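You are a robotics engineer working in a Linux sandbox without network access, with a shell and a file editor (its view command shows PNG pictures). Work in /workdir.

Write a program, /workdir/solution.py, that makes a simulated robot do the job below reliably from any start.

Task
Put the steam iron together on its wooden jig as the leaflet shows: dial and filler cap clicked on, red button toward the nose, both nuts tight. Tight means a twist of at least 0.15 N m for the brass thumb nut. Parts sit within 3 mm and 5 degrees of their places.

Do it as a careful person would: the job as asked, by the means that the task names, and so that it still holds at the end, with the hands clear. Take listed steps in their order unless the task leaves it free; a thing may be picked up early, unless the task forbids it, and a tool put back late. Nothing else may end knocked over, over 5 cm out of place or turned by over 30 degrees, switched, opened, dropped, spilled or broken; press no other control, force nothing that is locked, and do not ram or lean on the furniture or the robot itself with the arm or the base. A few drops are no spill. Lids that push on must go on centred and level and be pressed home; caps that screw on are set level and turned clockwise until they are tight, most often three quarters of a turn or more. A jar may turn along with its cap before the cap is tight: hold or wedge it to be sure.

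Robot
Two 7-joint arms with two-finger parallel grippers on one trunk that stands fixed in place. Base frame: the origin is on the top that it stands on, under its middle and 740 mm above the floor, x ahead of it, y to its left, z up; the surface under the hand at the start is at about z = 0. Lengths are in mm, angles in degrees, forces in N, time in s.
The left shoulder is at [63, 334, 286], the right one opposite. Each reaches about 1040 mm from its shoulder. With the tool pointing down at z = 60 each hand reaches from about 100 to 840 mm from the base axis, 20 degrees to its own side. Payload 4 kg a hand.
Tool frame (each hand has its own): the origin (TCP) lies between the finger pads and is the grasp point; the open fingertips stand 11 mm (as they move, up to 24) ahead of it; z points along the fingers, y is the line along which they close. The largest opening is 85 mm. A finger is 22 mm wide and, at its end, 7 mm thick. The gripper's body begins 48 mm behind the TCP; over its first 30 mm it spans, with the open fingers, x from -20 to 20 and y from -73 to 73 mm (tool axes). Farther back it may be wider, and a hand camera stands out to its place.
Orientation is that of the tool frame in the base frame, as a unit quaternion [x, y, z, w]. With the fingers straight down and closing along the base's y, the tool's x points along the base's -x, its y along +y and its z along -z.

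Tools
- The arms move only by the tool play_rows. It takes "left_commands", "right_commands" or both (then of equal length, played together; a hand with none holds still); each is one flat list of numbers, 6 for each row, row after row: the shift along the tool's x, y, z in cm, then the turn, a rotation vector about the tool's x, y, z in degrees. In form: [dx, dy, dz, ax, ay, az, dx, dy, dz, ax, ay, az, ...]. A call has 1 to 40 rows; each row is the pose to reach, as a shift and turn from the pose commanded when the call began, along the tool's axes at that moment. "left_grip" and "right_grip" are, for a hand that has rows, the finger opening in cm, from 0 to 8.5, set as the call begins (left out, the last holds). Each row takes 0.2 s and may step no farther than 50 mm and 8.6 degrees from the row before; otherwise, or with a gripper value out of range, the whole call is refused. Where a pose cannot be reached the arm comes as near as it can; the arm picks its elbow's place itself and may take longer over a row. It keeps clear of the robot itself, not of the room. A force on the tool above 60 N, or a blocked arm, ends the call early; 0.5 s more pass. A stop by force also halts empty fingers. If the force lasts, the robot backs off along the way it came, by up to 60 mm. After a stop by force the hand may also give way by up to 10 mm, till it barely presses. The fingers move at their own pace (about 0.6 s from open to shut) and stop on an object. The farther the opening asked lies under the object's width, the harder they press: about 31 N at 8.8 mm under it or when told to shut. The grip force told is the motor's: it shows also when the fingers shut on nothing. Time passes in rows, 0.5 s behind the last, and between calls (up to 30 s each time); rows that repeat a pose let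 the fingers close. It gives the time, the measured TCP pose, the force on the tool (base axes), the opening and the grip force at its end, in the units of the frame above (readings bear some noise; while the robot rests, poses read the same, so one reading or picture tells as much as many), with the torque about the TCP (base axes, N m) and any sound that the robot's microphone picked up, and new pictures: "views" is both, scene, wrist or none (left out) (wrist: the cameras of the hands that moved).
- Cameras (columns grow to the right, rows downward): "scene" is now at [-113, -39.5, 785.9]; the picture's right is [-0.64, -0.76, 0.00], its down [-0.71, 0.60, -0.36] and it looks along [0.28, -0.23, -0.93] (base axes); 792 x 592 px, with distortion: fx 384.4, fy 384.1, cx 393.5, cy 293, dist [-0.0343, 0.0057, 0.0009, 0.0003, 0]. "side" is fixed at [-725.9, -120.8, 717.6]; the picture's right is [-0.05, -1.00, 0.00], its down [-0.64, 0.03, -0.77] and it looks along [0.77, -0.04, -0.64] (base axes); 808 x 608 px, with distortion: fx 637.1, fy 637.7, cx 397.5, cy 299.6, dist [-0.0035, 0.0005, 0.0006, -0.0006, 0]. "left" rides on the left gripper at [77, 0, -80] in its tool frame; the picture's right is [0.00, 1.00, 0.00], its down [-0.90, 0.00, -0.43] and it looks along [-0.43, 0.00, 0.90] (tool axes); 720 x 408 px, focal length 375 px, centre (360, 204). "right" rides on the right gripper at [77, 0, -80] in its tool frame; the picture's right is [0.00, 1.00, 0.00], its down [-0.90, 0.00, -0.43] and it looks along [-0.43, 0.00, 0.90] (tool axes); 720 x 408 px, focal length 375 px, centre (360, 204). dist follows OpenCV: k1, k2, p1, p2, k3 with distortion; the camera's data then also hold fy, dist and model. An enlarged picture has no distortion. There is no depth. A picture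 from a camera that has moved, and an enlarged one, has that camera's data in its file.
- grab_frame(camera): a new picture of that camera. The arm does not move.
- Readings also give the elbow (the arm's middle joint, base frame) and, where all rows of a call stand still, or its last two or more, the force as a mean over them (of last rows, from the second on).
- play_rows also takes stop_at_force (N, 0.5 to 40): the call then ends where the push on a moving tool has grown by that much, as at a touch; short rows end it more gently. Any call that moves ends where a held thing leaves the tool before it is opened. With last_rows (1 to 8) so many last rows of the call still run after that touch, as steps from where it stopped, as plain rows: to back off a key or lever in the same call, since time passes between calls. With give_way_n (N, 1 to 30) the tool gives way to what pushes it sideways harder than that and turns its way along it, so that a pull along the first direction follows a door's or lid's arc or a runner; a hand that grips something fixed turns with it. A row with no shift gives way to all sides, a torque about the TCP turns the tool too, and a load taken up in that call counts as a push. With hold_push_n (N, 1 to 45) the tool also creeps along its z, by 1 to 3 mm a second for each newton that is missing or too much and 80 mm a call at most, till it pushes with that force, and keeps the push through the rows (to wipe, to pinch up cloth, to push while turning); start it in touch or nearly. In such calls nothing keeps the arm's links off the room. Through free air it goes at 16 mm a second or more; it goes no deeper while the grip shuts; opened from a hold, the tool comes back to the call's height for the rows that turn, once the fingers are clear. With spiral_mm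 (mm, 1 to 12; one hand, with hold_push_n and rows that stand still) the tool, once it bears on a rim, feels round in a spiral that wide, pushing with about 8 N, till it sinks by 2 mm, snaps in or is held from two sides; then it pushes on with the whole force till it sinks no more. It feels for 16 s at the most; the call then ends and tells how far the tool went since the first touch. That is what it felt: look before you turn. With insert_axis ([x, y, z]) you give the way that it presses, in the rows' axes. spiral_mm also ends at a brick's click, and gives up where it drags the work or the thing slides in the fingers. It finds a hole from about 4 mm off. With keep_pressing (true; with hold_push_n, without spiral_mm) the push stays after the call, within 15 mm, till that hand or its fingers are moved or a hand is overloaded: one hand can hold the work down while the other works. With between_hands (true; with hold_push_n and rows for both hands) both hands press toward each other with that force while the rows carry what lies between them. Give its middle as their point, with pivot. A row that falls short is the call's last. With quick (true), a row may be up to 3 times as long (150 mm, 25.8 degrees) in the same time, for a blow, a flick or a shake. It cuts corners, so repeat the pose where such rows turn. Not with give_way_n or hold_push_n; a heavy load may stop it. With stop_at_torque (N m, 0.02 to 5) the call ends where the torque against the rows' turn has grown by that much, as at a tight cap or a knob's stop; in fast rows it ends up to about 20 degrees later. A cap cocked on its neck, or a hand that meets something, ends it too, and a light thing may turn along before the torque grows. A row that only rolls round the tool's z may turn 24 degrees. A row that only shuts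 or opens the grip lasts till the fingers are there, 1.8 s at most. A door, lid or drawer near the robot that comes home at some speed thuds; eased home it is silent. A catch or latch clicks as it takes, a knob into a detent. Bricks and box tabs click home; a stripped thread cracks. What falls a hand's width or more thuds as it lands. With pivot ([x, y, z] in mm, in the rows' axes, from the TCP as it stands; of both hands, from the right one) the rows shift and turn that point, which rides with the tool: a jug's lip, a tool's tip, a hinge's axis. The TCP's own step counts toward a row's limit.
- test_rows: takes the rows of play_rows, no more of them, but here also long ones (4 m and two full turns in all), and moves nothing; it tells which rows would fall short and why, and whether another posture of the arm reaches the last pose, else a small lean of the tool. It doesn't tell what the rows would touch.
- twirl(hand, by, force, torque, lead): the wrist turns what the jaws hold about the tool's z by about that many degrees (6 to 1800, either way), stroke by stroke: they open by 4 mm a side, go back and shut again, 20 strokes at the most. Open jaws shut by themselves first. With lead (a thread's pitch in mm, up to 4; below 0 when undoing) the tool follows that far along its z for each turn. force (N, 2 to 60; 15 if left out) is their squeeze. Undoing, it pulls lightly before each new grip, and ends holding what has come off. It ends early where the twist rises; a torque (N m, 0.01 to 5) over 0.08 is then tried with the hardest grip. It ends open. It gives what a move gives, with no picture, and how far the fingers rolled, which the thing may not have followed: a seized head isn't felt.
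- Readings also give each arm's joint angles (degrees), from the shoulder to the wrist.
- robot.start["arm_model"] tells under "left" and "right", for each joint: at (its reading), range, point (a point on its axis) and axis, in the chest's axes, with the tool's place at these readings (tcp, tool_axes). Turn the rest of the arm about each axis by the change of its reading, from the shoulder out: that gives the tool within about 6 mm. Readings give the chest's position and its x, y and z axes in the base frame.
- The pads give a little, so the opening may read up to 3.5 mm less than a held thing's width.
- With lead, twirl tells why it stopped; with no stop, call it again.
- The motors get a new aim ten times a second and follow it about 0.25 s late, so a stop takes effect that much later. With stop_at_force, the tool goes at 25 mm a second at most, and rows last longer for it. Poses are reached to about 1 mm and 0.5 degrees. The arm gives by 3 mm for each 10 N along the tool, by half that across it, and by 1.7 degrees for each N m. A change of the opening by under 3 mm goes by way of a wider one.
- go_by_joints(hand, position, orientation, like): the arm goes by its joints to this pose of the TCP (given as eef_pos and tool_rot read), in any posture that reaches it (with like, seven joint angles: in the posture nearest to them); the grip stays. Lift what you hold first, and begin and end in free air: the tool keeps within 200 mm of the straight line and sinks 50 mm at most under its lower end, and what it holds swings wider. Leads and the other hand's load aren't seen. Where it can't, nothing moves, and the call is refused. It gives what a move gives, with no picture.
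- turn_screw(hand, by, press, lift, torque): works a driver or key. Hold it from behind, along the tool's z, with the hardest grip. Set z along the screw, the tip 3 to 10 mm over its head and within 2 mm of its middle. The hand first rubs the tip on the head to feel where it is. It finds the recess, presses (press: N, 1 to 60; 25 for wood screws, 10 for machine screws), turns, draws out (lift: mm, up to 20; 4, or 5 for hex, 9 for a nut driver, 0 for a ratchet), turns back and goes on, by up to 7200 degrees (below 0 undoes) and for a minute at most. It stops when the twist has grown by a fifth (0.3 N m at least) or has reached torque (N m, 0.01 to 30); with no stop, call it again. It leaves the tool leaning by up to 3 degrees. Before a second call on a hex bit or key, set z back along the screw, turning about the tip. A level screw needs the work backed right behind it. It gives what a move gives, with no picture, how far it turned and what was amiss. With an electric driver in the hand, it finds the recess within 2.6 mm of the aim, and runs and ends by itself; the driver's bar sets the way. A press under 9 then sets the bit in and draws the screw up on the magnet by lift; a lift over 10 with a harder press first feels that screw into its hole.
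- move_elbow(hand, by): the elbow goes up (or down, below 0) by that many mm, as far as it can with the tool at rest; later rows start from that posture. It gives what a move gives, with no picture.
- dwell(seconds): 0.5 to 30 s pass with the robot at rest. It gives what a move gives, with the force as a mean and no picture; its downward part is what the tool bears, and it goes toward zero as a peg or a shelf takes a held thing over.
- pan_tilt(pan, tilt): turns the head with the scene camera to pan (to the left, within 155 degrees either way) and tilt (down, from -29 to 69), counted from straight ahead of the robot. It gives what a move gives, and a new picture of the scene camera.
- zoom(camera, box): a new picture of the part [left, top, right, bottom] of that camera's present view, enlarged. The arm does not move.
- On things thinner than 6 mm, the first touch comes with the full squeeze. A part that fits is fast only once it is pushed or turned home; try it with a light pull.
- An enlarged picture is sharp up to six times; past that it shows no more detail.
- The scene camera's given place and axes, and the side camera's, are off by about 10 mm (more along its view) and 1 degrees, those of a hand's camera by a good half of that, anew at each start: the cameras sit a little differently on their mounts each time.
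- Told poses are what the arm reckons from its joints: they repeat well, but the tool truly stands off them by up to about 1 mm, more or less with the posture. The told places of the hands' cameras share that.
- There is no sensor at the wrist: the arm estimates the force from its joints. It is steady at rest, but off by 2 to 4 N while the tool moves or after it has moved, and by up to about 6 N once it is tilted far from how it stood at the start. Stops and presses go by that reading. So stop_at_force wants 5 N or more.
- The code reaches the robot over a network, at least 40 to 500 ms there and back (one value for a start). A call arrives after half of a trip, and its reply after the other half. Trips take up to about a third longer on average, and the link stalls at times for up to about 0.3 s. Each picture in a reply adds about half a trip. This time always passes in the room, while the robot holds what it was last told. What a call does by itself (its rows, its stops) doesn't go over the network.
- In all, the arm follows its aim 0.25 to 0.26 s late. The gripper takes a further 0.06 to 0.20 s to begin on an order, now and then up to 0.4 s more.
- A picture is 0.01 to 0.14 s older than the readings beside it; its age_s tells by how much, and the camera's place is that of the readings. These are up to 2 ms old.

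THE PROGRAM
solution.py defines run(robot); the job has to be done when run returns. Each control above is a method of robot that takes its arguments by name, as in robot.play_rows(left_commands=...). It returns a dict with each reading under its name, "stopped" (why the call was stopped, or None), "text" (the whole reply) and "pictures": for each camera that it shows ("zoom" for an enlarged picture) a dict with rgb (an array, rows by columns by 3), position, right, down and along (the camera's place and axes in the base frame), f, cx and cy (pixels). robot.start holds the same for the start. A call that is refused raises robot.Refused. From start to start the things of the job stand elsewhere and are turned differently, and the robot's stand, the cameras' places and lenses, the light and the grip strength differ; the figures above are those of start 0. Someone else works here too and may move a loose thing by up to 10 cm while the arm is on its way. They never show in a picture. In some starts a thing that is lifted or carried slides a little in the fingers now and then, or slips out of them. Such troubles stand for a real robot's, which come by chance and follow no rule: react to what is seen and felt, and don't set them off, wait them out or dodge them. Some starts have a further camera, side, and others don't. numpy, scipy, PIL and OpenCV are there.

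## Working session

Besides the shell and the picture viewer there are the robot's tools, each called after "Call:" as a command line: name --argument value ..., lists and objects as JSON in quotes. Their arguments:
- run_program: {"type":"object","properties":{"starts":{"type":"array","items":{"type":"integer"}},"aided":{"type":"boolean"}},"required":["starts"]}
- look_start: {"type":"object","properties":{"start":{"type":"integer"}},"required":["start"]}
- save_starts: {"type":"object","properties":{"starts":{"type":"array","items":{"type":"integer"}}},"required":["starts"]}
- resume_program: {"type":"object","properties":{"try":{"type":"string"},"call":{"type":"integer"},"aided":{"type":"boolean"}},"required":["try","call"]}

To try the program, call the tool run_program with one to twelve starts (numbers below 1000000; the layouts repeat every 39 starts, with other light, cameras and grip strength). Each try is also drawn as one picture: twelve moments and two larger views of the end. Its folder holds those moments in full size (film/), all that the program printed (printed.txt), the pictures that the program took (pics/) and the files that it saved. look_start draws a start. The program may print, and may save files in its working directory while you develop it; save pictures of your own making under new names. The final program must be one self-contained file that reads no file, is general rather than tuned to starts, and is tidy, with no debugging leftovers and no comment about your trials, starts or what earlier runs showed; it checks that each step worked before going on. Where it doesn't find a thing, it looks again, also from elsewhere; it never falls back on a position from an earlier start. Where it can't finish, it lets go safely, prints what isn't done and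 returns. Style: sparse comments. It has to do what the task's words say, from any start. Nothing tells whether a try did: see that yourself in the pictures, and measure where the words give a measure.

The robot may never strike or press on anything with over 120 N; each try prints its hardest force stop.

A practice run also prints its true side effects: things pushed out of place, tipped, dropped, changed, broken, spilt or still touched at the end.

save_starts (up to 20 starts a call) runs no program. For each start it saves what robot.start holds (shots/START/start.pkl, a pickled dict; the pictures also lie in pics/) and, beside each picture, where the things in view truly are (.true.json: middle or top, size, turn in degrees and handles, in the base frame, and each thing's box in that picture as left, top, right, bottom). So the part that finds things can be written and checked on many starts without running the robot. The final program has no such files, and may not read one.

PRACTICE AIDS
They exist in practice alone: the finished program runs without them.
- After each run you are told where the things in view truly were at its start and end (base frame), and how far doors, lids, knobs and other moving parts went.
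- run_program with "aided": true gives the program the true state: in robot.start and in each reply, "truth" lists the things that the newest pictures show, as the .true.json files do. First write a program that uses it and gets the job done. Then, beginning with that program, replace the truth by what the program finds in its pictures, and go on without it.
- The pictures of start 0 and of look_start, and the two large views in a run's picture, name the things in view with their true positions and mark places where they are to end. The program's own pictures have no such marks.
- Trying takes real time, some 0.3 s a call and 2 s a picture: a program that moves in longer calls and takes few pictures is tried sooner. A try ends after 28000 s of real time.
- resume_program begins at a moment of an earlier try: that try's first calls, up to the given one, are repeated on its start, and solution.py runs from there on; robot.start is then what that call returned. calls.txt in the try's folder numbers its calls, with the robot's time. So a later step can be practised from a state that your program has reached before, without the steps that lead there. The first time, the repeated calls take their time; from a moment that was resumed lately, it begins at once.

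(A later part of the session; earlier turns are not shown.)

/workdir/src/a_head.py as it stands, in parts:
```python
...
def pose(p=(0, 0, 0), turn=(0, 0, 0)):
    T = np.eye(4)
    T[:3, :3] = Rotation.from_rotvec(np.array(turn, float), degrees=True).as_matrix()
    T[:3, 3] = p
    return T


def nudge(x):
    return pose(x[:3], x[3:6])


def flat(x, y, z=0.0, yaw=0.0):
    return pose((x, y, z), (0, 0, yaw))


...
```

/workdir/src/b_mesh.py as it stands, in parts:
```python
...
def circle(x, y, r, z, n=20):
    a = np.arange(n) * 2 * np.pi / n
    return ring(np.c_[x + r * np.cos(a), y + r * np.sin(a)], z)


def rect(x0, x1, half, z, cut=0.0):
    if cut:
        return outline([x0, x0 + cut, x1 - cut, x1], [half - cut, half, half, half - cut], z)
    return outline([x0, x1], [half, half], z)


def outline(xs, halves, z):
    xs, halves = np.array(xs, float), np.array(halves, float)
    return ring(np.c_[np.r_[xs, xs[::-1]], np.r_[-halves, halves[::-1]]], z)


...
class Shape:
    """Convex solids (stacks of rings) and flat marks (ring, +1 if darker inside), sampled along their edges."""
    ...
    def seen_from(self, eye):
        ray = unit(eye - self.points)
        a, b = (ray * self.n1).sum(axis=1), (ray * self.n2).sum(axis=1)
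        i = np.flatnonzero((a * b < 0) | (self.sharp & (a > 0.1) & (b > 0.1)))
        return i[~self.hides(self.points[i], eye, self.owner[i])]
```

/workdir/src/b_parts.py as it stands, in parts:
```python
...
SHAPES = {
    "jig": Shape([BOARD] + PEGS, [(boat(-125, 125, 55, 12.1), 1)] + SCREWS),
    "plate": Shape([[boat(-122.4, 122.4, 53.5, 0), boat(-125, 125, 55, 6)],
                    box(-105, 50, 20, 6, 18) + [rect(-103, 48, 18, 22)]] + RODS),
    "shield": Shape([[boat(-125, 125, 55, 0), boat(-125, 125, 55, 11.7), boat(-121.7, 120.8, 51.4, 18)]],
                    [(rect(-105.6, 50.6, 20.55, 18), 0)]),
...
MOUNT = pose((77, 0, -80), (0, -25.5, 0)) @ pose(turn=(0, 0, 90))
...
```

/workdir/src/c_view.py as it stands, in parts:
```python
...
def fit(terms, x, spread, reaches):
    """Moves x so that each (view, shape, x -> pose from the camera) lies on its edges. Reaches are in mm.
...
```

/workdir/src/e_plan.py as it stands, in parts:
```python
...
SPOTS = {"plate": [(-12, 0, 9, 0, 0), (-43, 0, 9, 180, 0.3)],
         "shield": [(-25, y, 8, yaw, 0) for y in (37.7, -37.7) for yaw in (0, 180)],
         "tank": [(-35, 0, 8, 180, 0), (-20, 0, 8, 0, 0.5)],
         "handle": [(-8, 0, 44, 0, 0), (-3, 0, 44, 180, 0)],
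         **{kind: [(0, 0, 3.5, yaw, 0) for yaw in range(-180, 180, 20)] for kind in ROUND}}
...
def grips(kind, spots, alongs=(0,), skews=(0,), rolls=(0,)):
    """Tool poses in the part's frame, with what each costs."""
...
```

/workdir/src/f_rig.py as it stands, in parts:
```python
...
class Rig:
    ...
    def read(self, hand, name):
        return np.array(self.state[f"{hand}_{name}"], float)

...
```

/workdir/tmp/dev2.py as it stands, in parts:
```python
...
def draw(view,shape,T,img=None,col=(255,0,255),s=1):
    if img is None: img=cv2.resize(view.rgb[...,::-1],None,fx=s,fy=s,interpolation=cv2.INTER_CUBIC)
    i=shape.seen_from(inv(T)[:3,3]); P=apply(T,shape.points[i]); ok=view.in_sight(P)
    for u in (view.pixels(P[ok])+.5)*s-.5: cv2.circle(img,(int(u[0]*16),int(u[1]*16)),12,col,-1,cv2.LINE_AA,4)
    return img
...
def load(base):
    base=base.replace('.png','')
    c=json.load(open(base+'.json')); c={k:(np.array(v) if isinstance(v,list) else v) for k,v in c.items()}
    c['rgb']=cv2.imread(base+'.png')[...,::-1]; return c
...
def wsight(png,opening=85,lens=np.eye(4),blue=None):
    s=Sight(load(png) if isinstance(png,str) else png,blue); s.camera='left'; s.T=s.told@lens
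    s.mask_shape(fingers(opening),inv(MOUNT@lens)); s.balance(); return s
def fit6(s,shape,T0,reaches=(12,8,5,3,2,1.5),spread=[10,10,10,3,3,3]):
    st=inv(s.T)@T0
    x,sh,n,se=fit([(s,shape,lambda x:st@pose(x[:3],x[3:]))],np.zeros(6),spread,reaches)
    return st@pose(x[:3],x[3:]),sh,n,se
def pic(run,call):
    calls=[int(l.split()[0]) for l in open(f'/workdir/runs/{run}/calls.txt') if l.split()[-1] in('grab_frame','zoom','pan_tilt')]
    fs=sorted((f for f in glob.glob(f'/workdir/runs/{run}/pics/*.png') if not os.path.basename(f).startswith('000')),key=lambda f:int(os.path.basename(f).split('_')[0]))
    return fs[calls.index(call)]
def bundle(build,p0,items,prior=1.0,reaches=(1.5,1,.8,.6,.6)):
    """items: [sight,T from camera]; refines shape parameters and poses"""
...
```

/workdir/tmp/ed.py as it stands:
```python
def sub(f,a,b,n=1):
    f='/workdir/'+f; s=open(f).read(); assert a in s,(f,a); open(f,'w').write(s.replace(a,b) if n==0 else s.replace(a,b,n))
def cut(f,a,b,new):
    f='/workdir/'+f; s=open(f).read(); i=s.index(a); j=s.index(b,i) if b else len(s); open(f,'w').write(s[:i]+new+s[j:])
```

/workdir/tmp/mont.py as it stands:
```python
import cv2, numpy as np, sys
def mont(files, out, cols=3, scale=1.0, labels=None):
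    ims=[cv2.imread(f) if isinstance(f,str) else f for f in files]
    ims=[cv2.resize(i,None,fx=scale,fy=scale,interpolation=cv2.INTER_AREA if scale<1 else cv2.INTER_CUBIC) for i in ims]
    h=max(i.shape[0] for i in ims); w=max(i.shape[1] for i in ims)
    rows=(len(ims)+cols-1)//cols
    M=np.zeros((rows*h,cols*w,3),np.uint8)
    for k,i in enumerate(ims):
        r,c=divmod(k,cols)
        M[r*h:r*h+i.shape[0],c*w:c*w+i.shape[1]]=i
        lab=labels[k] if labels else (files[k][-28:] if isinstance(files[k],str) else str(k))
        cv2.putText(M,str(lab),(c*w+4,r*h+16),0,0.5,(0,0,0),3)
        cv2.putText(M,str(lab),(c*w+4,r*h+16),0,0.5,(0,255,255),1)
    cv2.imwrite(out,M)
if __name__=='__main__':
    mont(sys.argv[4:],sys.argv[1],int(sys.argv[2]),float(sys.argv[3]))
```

View /workdir/tmp/m.png

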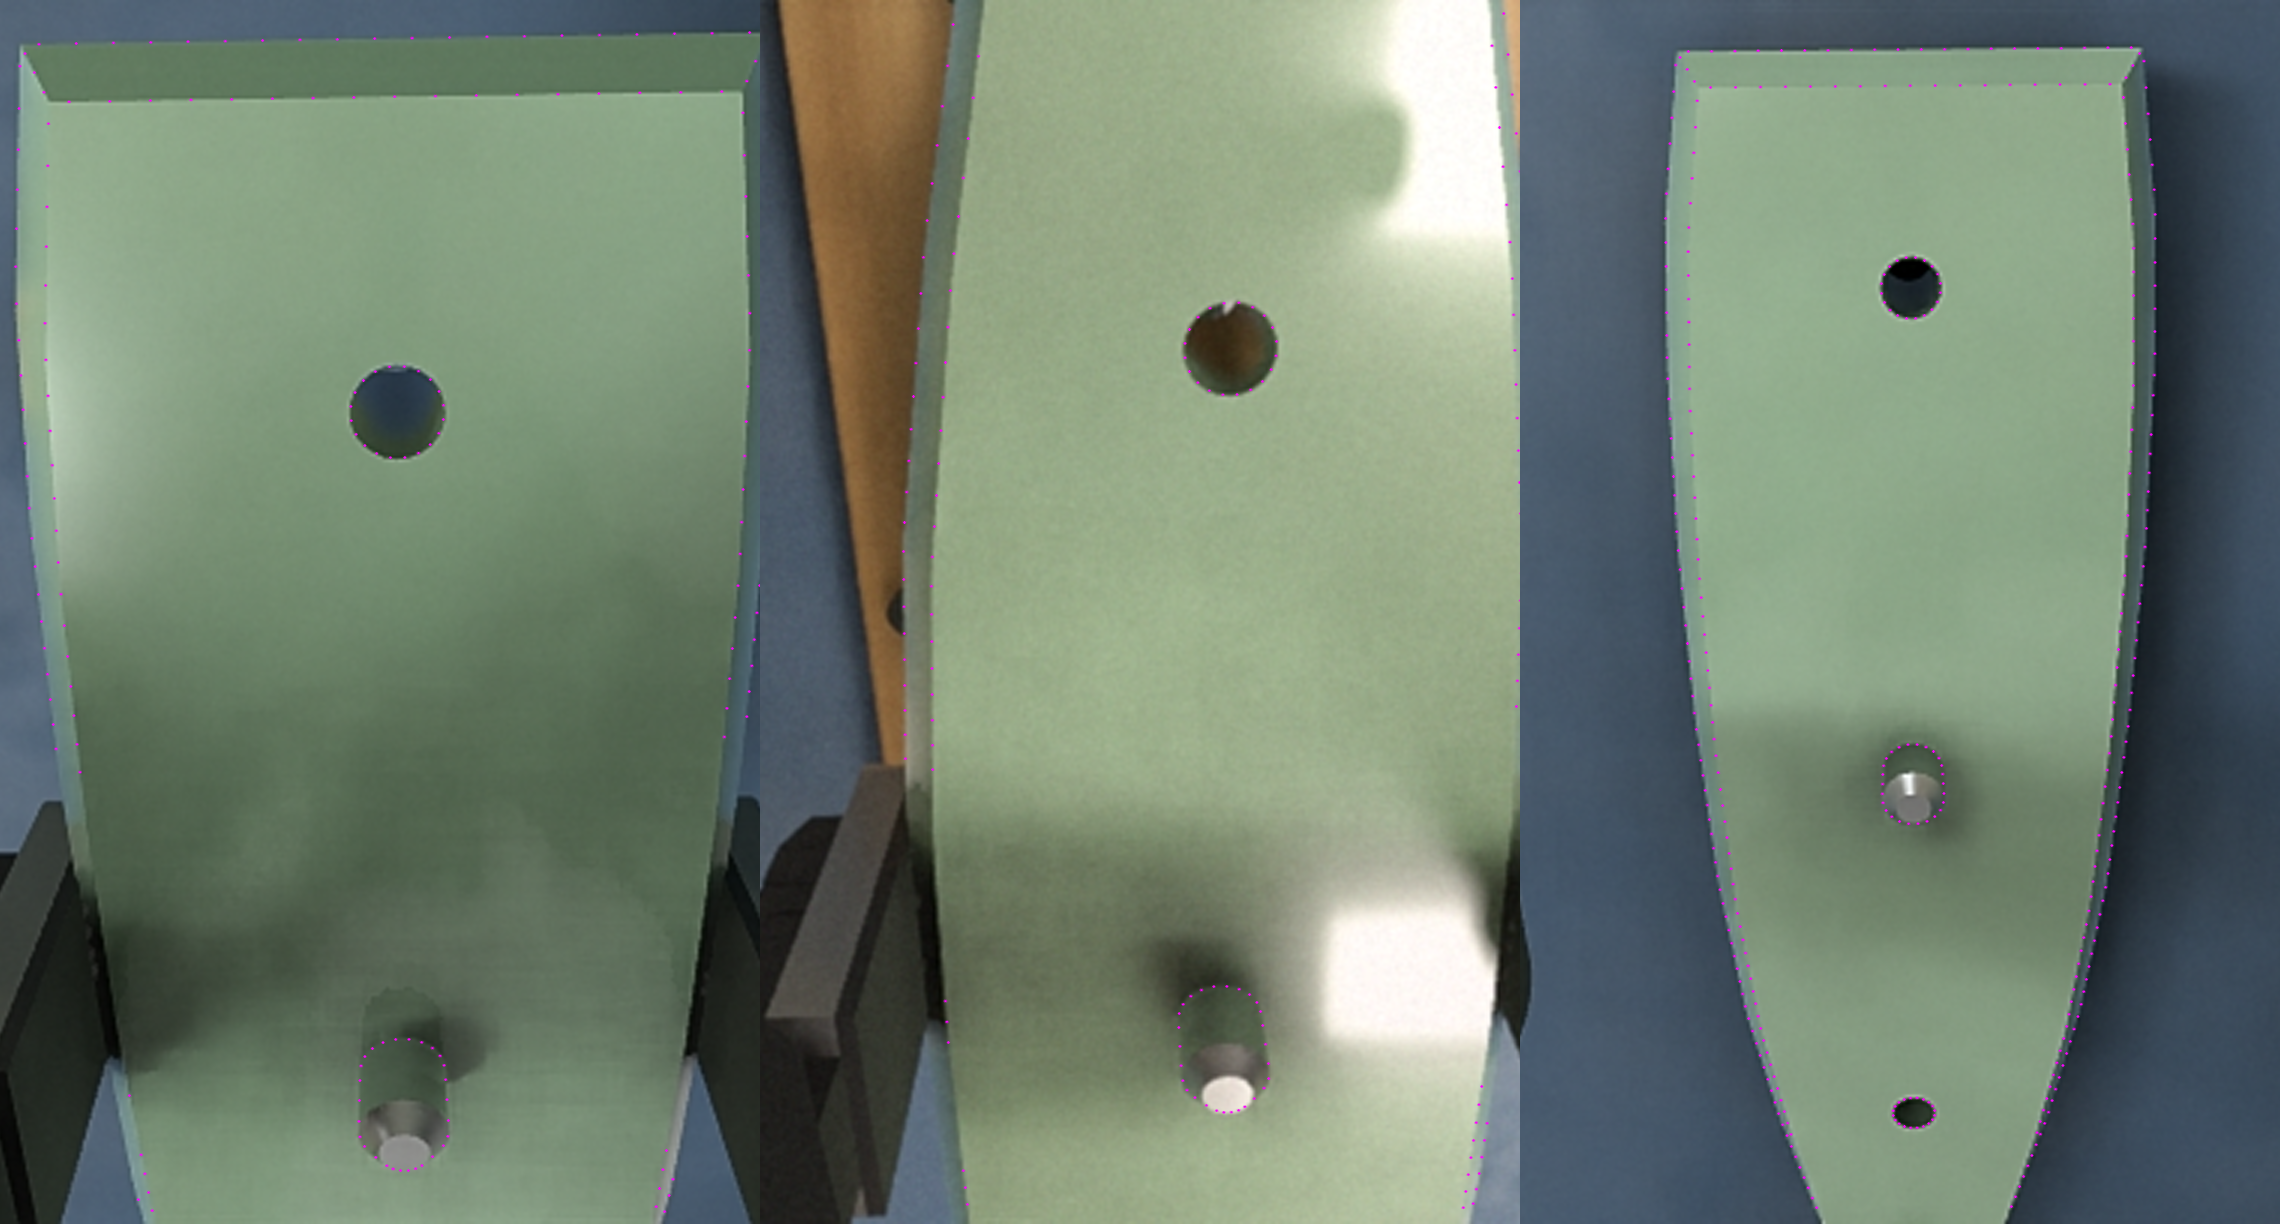

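```bash
cd /workdir && grep -h -E "calibrated" runs/009*/log.txt runs/009*/printed.txt 2>/dev/null | cut -c1-120 | head -3; cat > tmp/t.py <<'E'
exec(open('tmp/dev2.py').read())
lens=nudge([-1.65,0.98,2.25,0.56,-0.08,0.48]); run='012_start3'
G=grips('handle',SPOTS['handle'])[1]; items=[]
for c in (382,387,390,403,422,432,436):
    s=wsight(pic(run,c),{382:56,436:44}.get(c,30),lens)
    Ts={382:[flat(434.7,-17.7,0,-68.2)],436:[flat(309,267,64,-90)]}.get(c,[s.T@inv(MOUNT@lens)@inv(G[g]) for g in (0,9)])
    best=max((fit6(s,SHAPES['handle'],T@pose((x,0,0),(0,t,0)),(4,3,2,1.5,1,.7),[5,5,5,.5,3,3]) for T in Ts for x in(0,3,-3) for t in (0,3,-3)),key=lambda r:r[1])
    items.append([s,best[0]]); print(c,round(best[1],2),end='; ')
pickle.dump(items,open('tmp/handle_items.pkl','wb'))
sh=SHAPES['handle']
cv2.imwrite('tmp/m.png',np.hstack([draw(s,sh,T,s=3)[:,780:1380] for s,T in (items[0],items[2],items[3])]))
E
python tmp/t.py
```

```text
382 0.91; 387 0.81; 390 0.79; 403 0.78; 422 0.77; 432 0.71; 436 0.81; 
```

View /workdir/tmp/m.png

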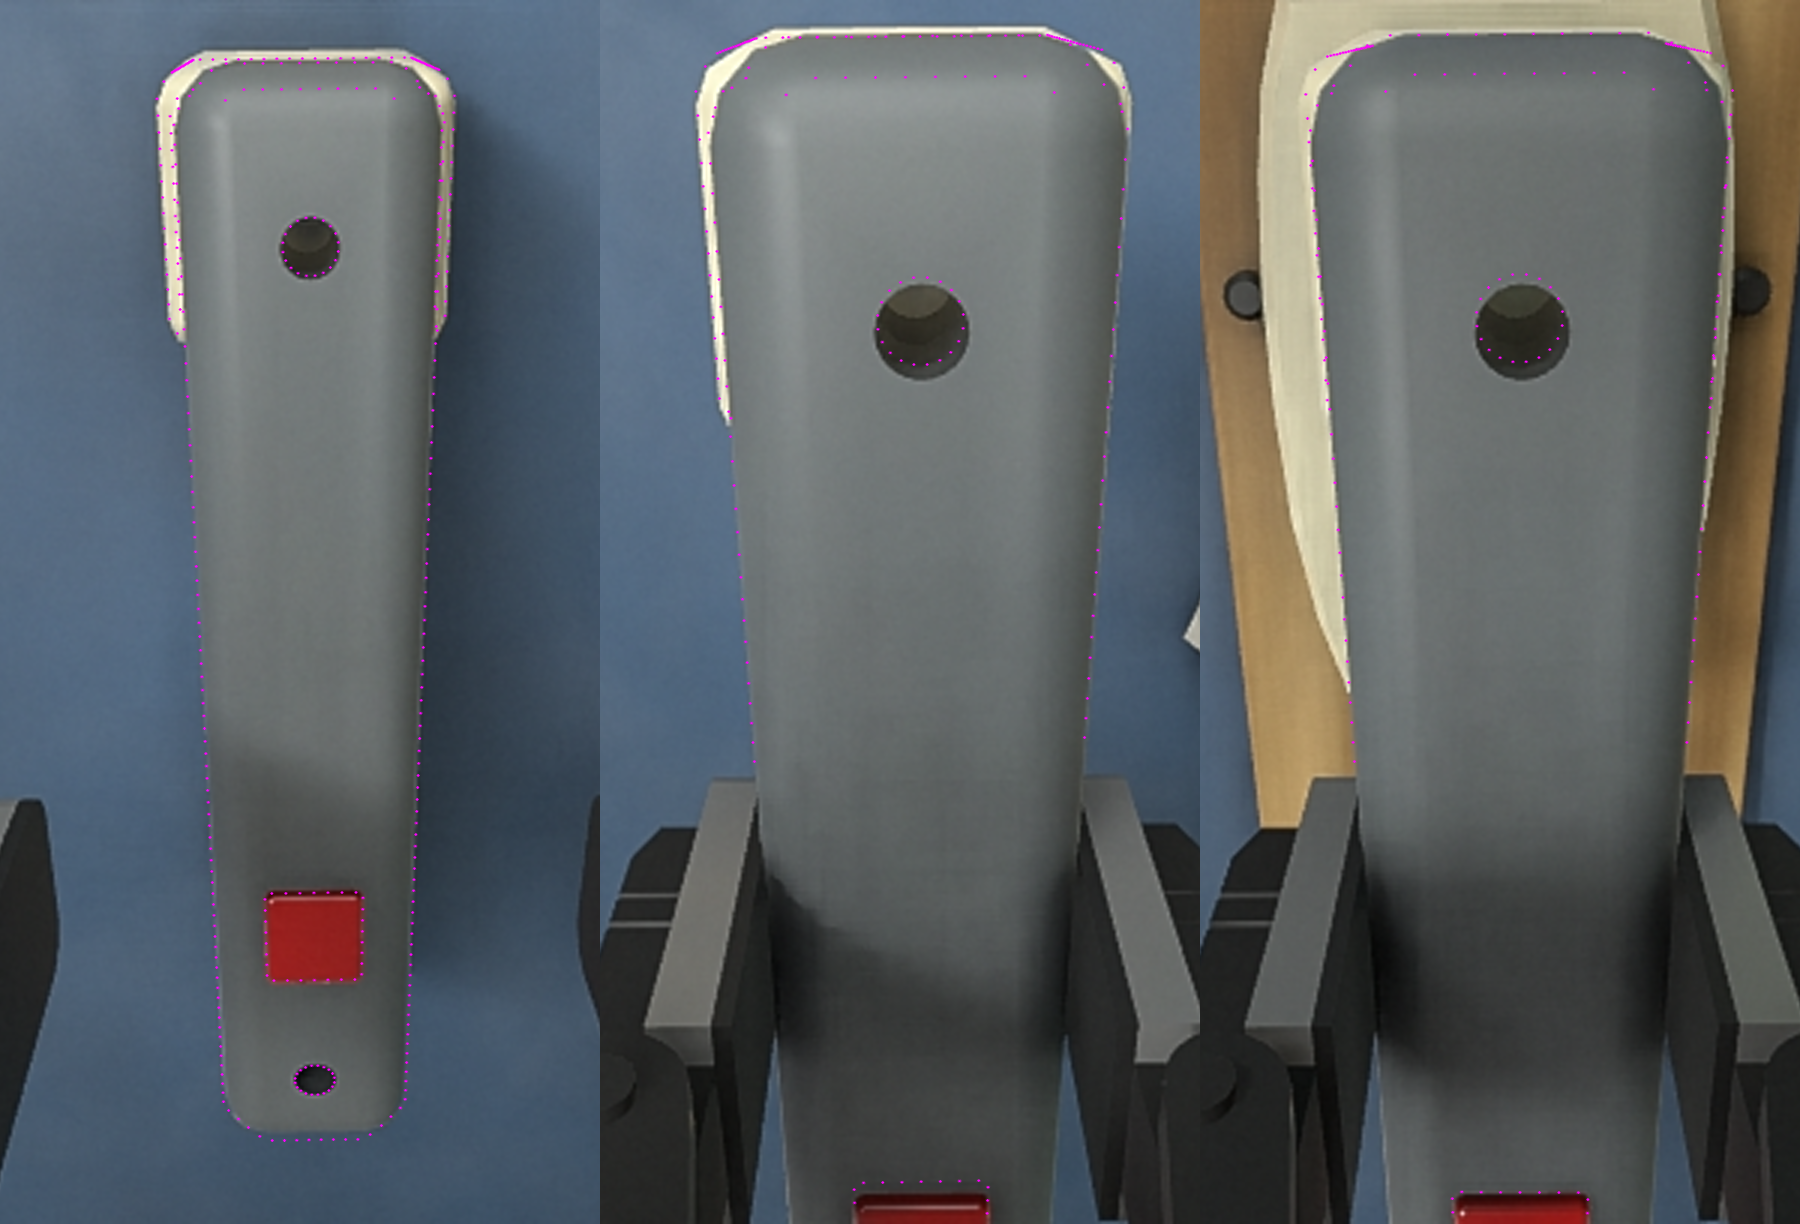

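```bash
cd /workdir && cat > tmp/t.py <<'E'
exec(open('tmp/dev2.py').read())
items=pickle.load(open('tmp/handle_items.pkl','rb'))
def rounded(x0, x1, half, z, r):
    a = np.radians([0, 30, 60, 90])
    return outline(np.r_[x0 + r - r * np.cos(a), x1 - r + r * np.sin(a)], half - r + r * np.r_[np.sin(a), np.cos(a)], z)
def block(x0,x1,half,z0,z1,r):
    steps=[(r*(1-np.cos(a)),r*(1-np.sin(a))) for a in np.radians([0,30,60,86])]
    return [rounded(x0+i,x1-i,half-i,z,r-i) for i,z in [(i,z0+d) for i,d in steps[::-1]]+[(i,z1-d) for i,d in steps]]
def build(p,counts):
    rear=[rounded(p[4],p[5],p[6],1.5,p[7]),rounded(p[8],p[9],p[10],p[11],p[7])]
    front=[rounded(47.5,81,13.6,1.5,4),rounded(50,76,14,41,4)]
    return Shape([block(p[0],p[1],p[2],41,65,p[3]),rear,front],[(circle(x,0,p[12],65,40),1) for x in(-62.5,62.5)]+[(rect(p[13],p[14],p[15],65.3),0)],2,counts)
p0=np.r_[-81,78,14.9,6,-83.3,-41.2,18.8,5,-80.7,-47,19.1,37,3.3,25.5,41.5,7]
p=p0
for it in range(2):
    p,sh=bundle(build,p,items,prior=2,reaches=(2,1.5,1,.8,.6,.6)); print(p)
for s,T in items: print(round(fit([(s,sh,lambda x:T)],[0],[1],[.7])[1],2),end=' ')
pickle.dump(items,open('tmp/handle_items2.pkl','wb'))
cv2.imwrite('tmp/m.png',np.hstack([draw(s,sh,T,s=3)[:,780:1380] for s,T in (items[0],items[2],items[3])]))
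E
python tmp/t.py
```

```text
rms 0.2421944676186753 se [0.11 0.29 0.06 0.12 0.28 2.   0.44 0.32 0.2  0.47 0.18 1.03 0.02 0.21 0.25 0.09]
[-81.58  78.44  15.07   7.05 -83.45 -41.2   16.41   4.42 -81.08 -45.39  19.21  36.46   3.33  26.34  42.24   6.91]
rms 0.23828270930293927 se [0.11 0.29 0.06 0.11 0.28 2.   0.44 0.32 0.19 0.45 0.17 1.   0.02 0.2  0.24 0.08]
[-81.64  78.37  15.1    7.05 -83.73 -41.2   16.74   4.42 -81.22 -45.26  19.34  35.88   3.33  26.57  42.33   6.91]
0.95 0.98 0.97 0.96 0.98 0.88 0.84 
```

View /workdir/tmp/m.png

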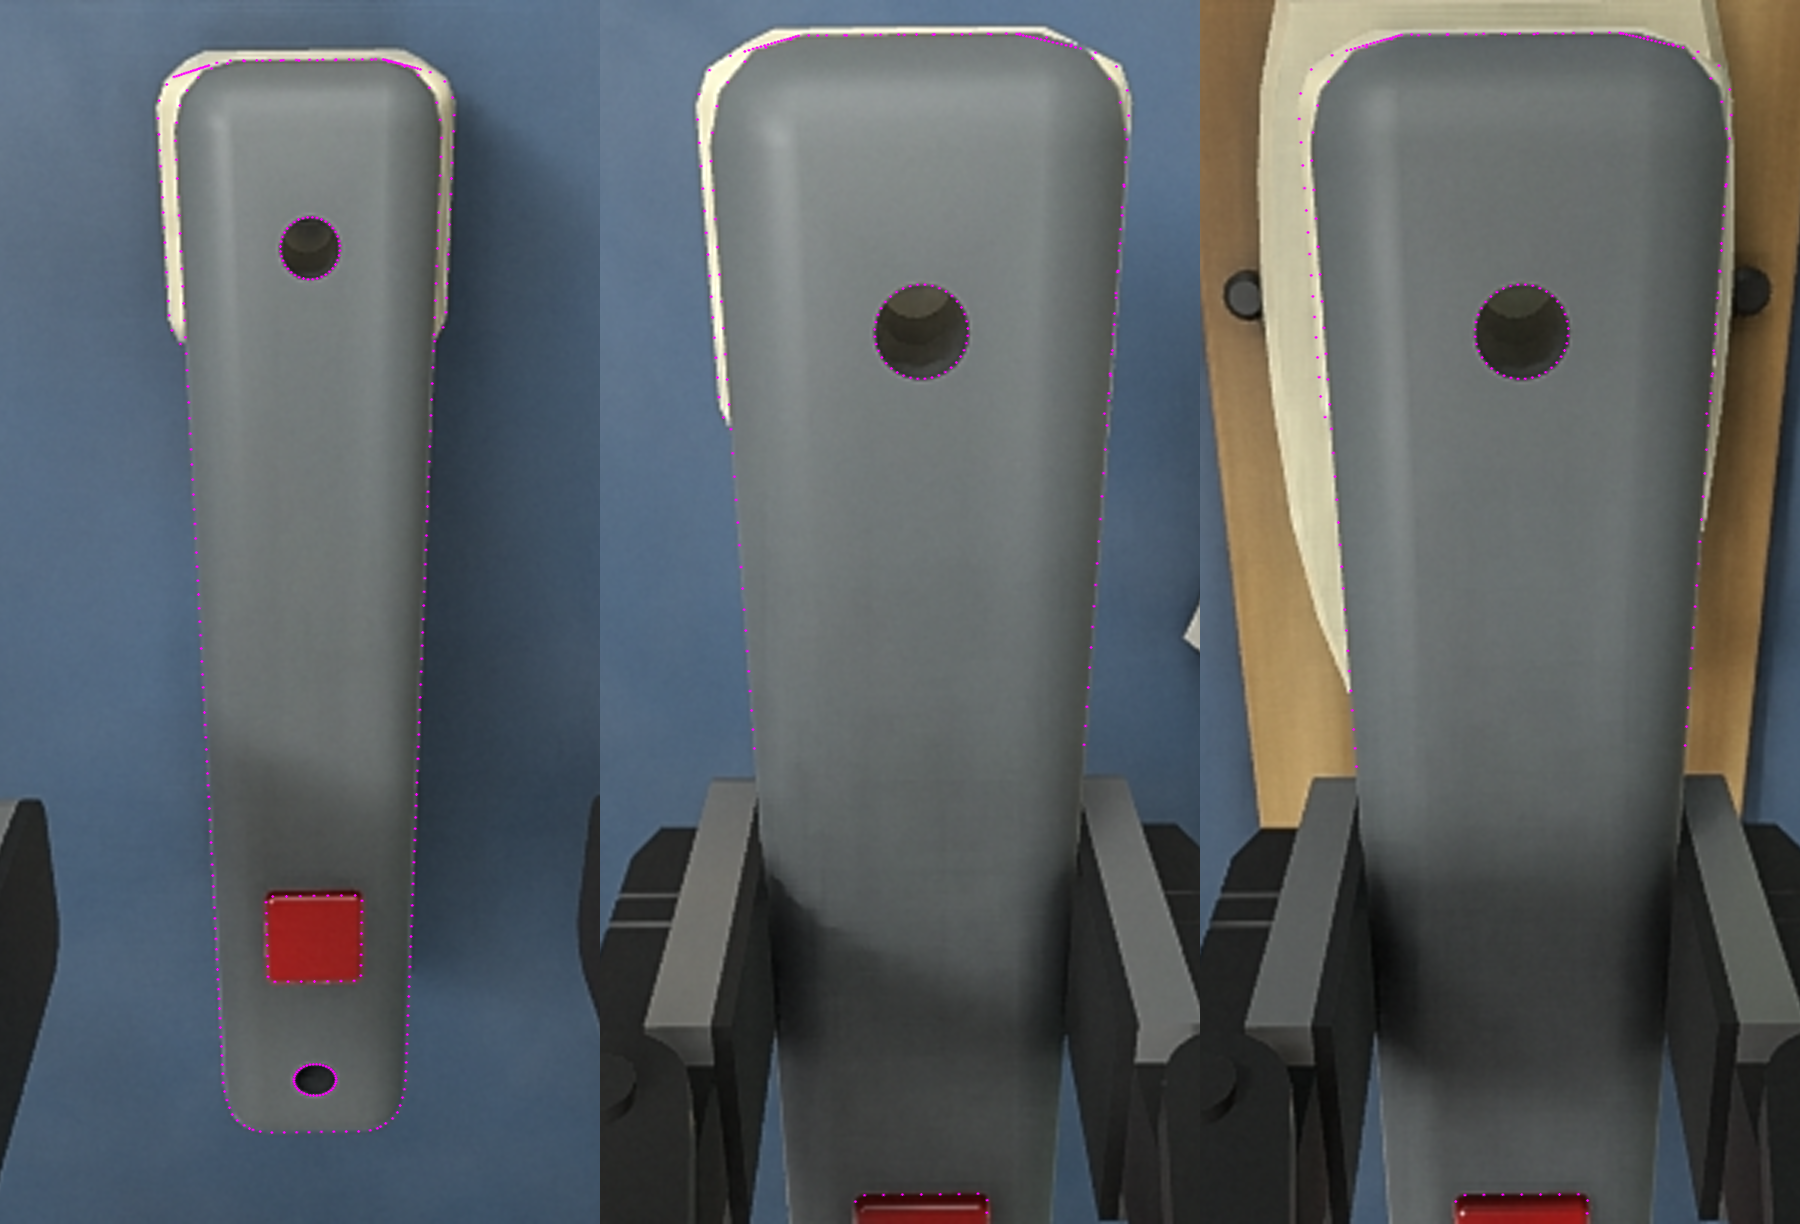

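```bash
cd /workdir && cat > tmp/e.py <<'E'
exec(open('tmp/ed.py').read())
sub('src/b_mesh.py',"""        i = np.flatnonzero((a * b < 0) | (self.sharp & (a > 0.1) & (b > 0.1)))
""","""        end_on = np.abs((ray * self.tangents).sum(axis=1)) > 0.975
        i = np.flatnonzero(~end_on & ((a * b < 0) | (self.sharp & (a > 0.1) & (b > 0.1))))
""")
E
python tmp/e.py; sed -i 's/^p0=np.r_.*/p0=np.r_[-81.6,78.4,15.1,7,-85,-41.2,19,5,-81.2,-46,19.2,37,3.3,26.5,42.3,7]/; s/handle_items.pkl/handle_items2.pkl/; s/^pickle.dump.*//' tmp/t.py; sed -i 's/\[:,780:1380\] for s,T in (items\[0\],items\[2\],items\[3\])/[:600,780:1380] for s,T in (items[0],items[2],items[6])/' tmp/t.py; python tmp/t.py
```

```text
rms 0.2071129208793498 se [0.11 0.29 0.06 0.12 0.28 2.   0.91 0.82 0.57 0.74 0.18 1.02 0.02 0.2  0.24 0.09]
[-81.61  78.35  15.05   6.99 -84.54 -41.2   19.23   4.6  -81.41 -45.28  19.17  36.65   3.32  26.36  42.25   6.9 ]
rms 0.2061901323542404 se [0.11 0.28 0.06 0.12 0.28 2.   0.91 0.83 0.57 0.74 0.18 1.02 0.02 0.2  0.24 0.09]
[-81.6   78.35  15.04   6.99 -84.52 -41.2   19.42   4.79 -81.51 -45.08  19.2   36.46   3.32  26.35  42.25   6.9 ]
1.0 0.98 0.98 0.98 0.98 0.89 0.85 
```

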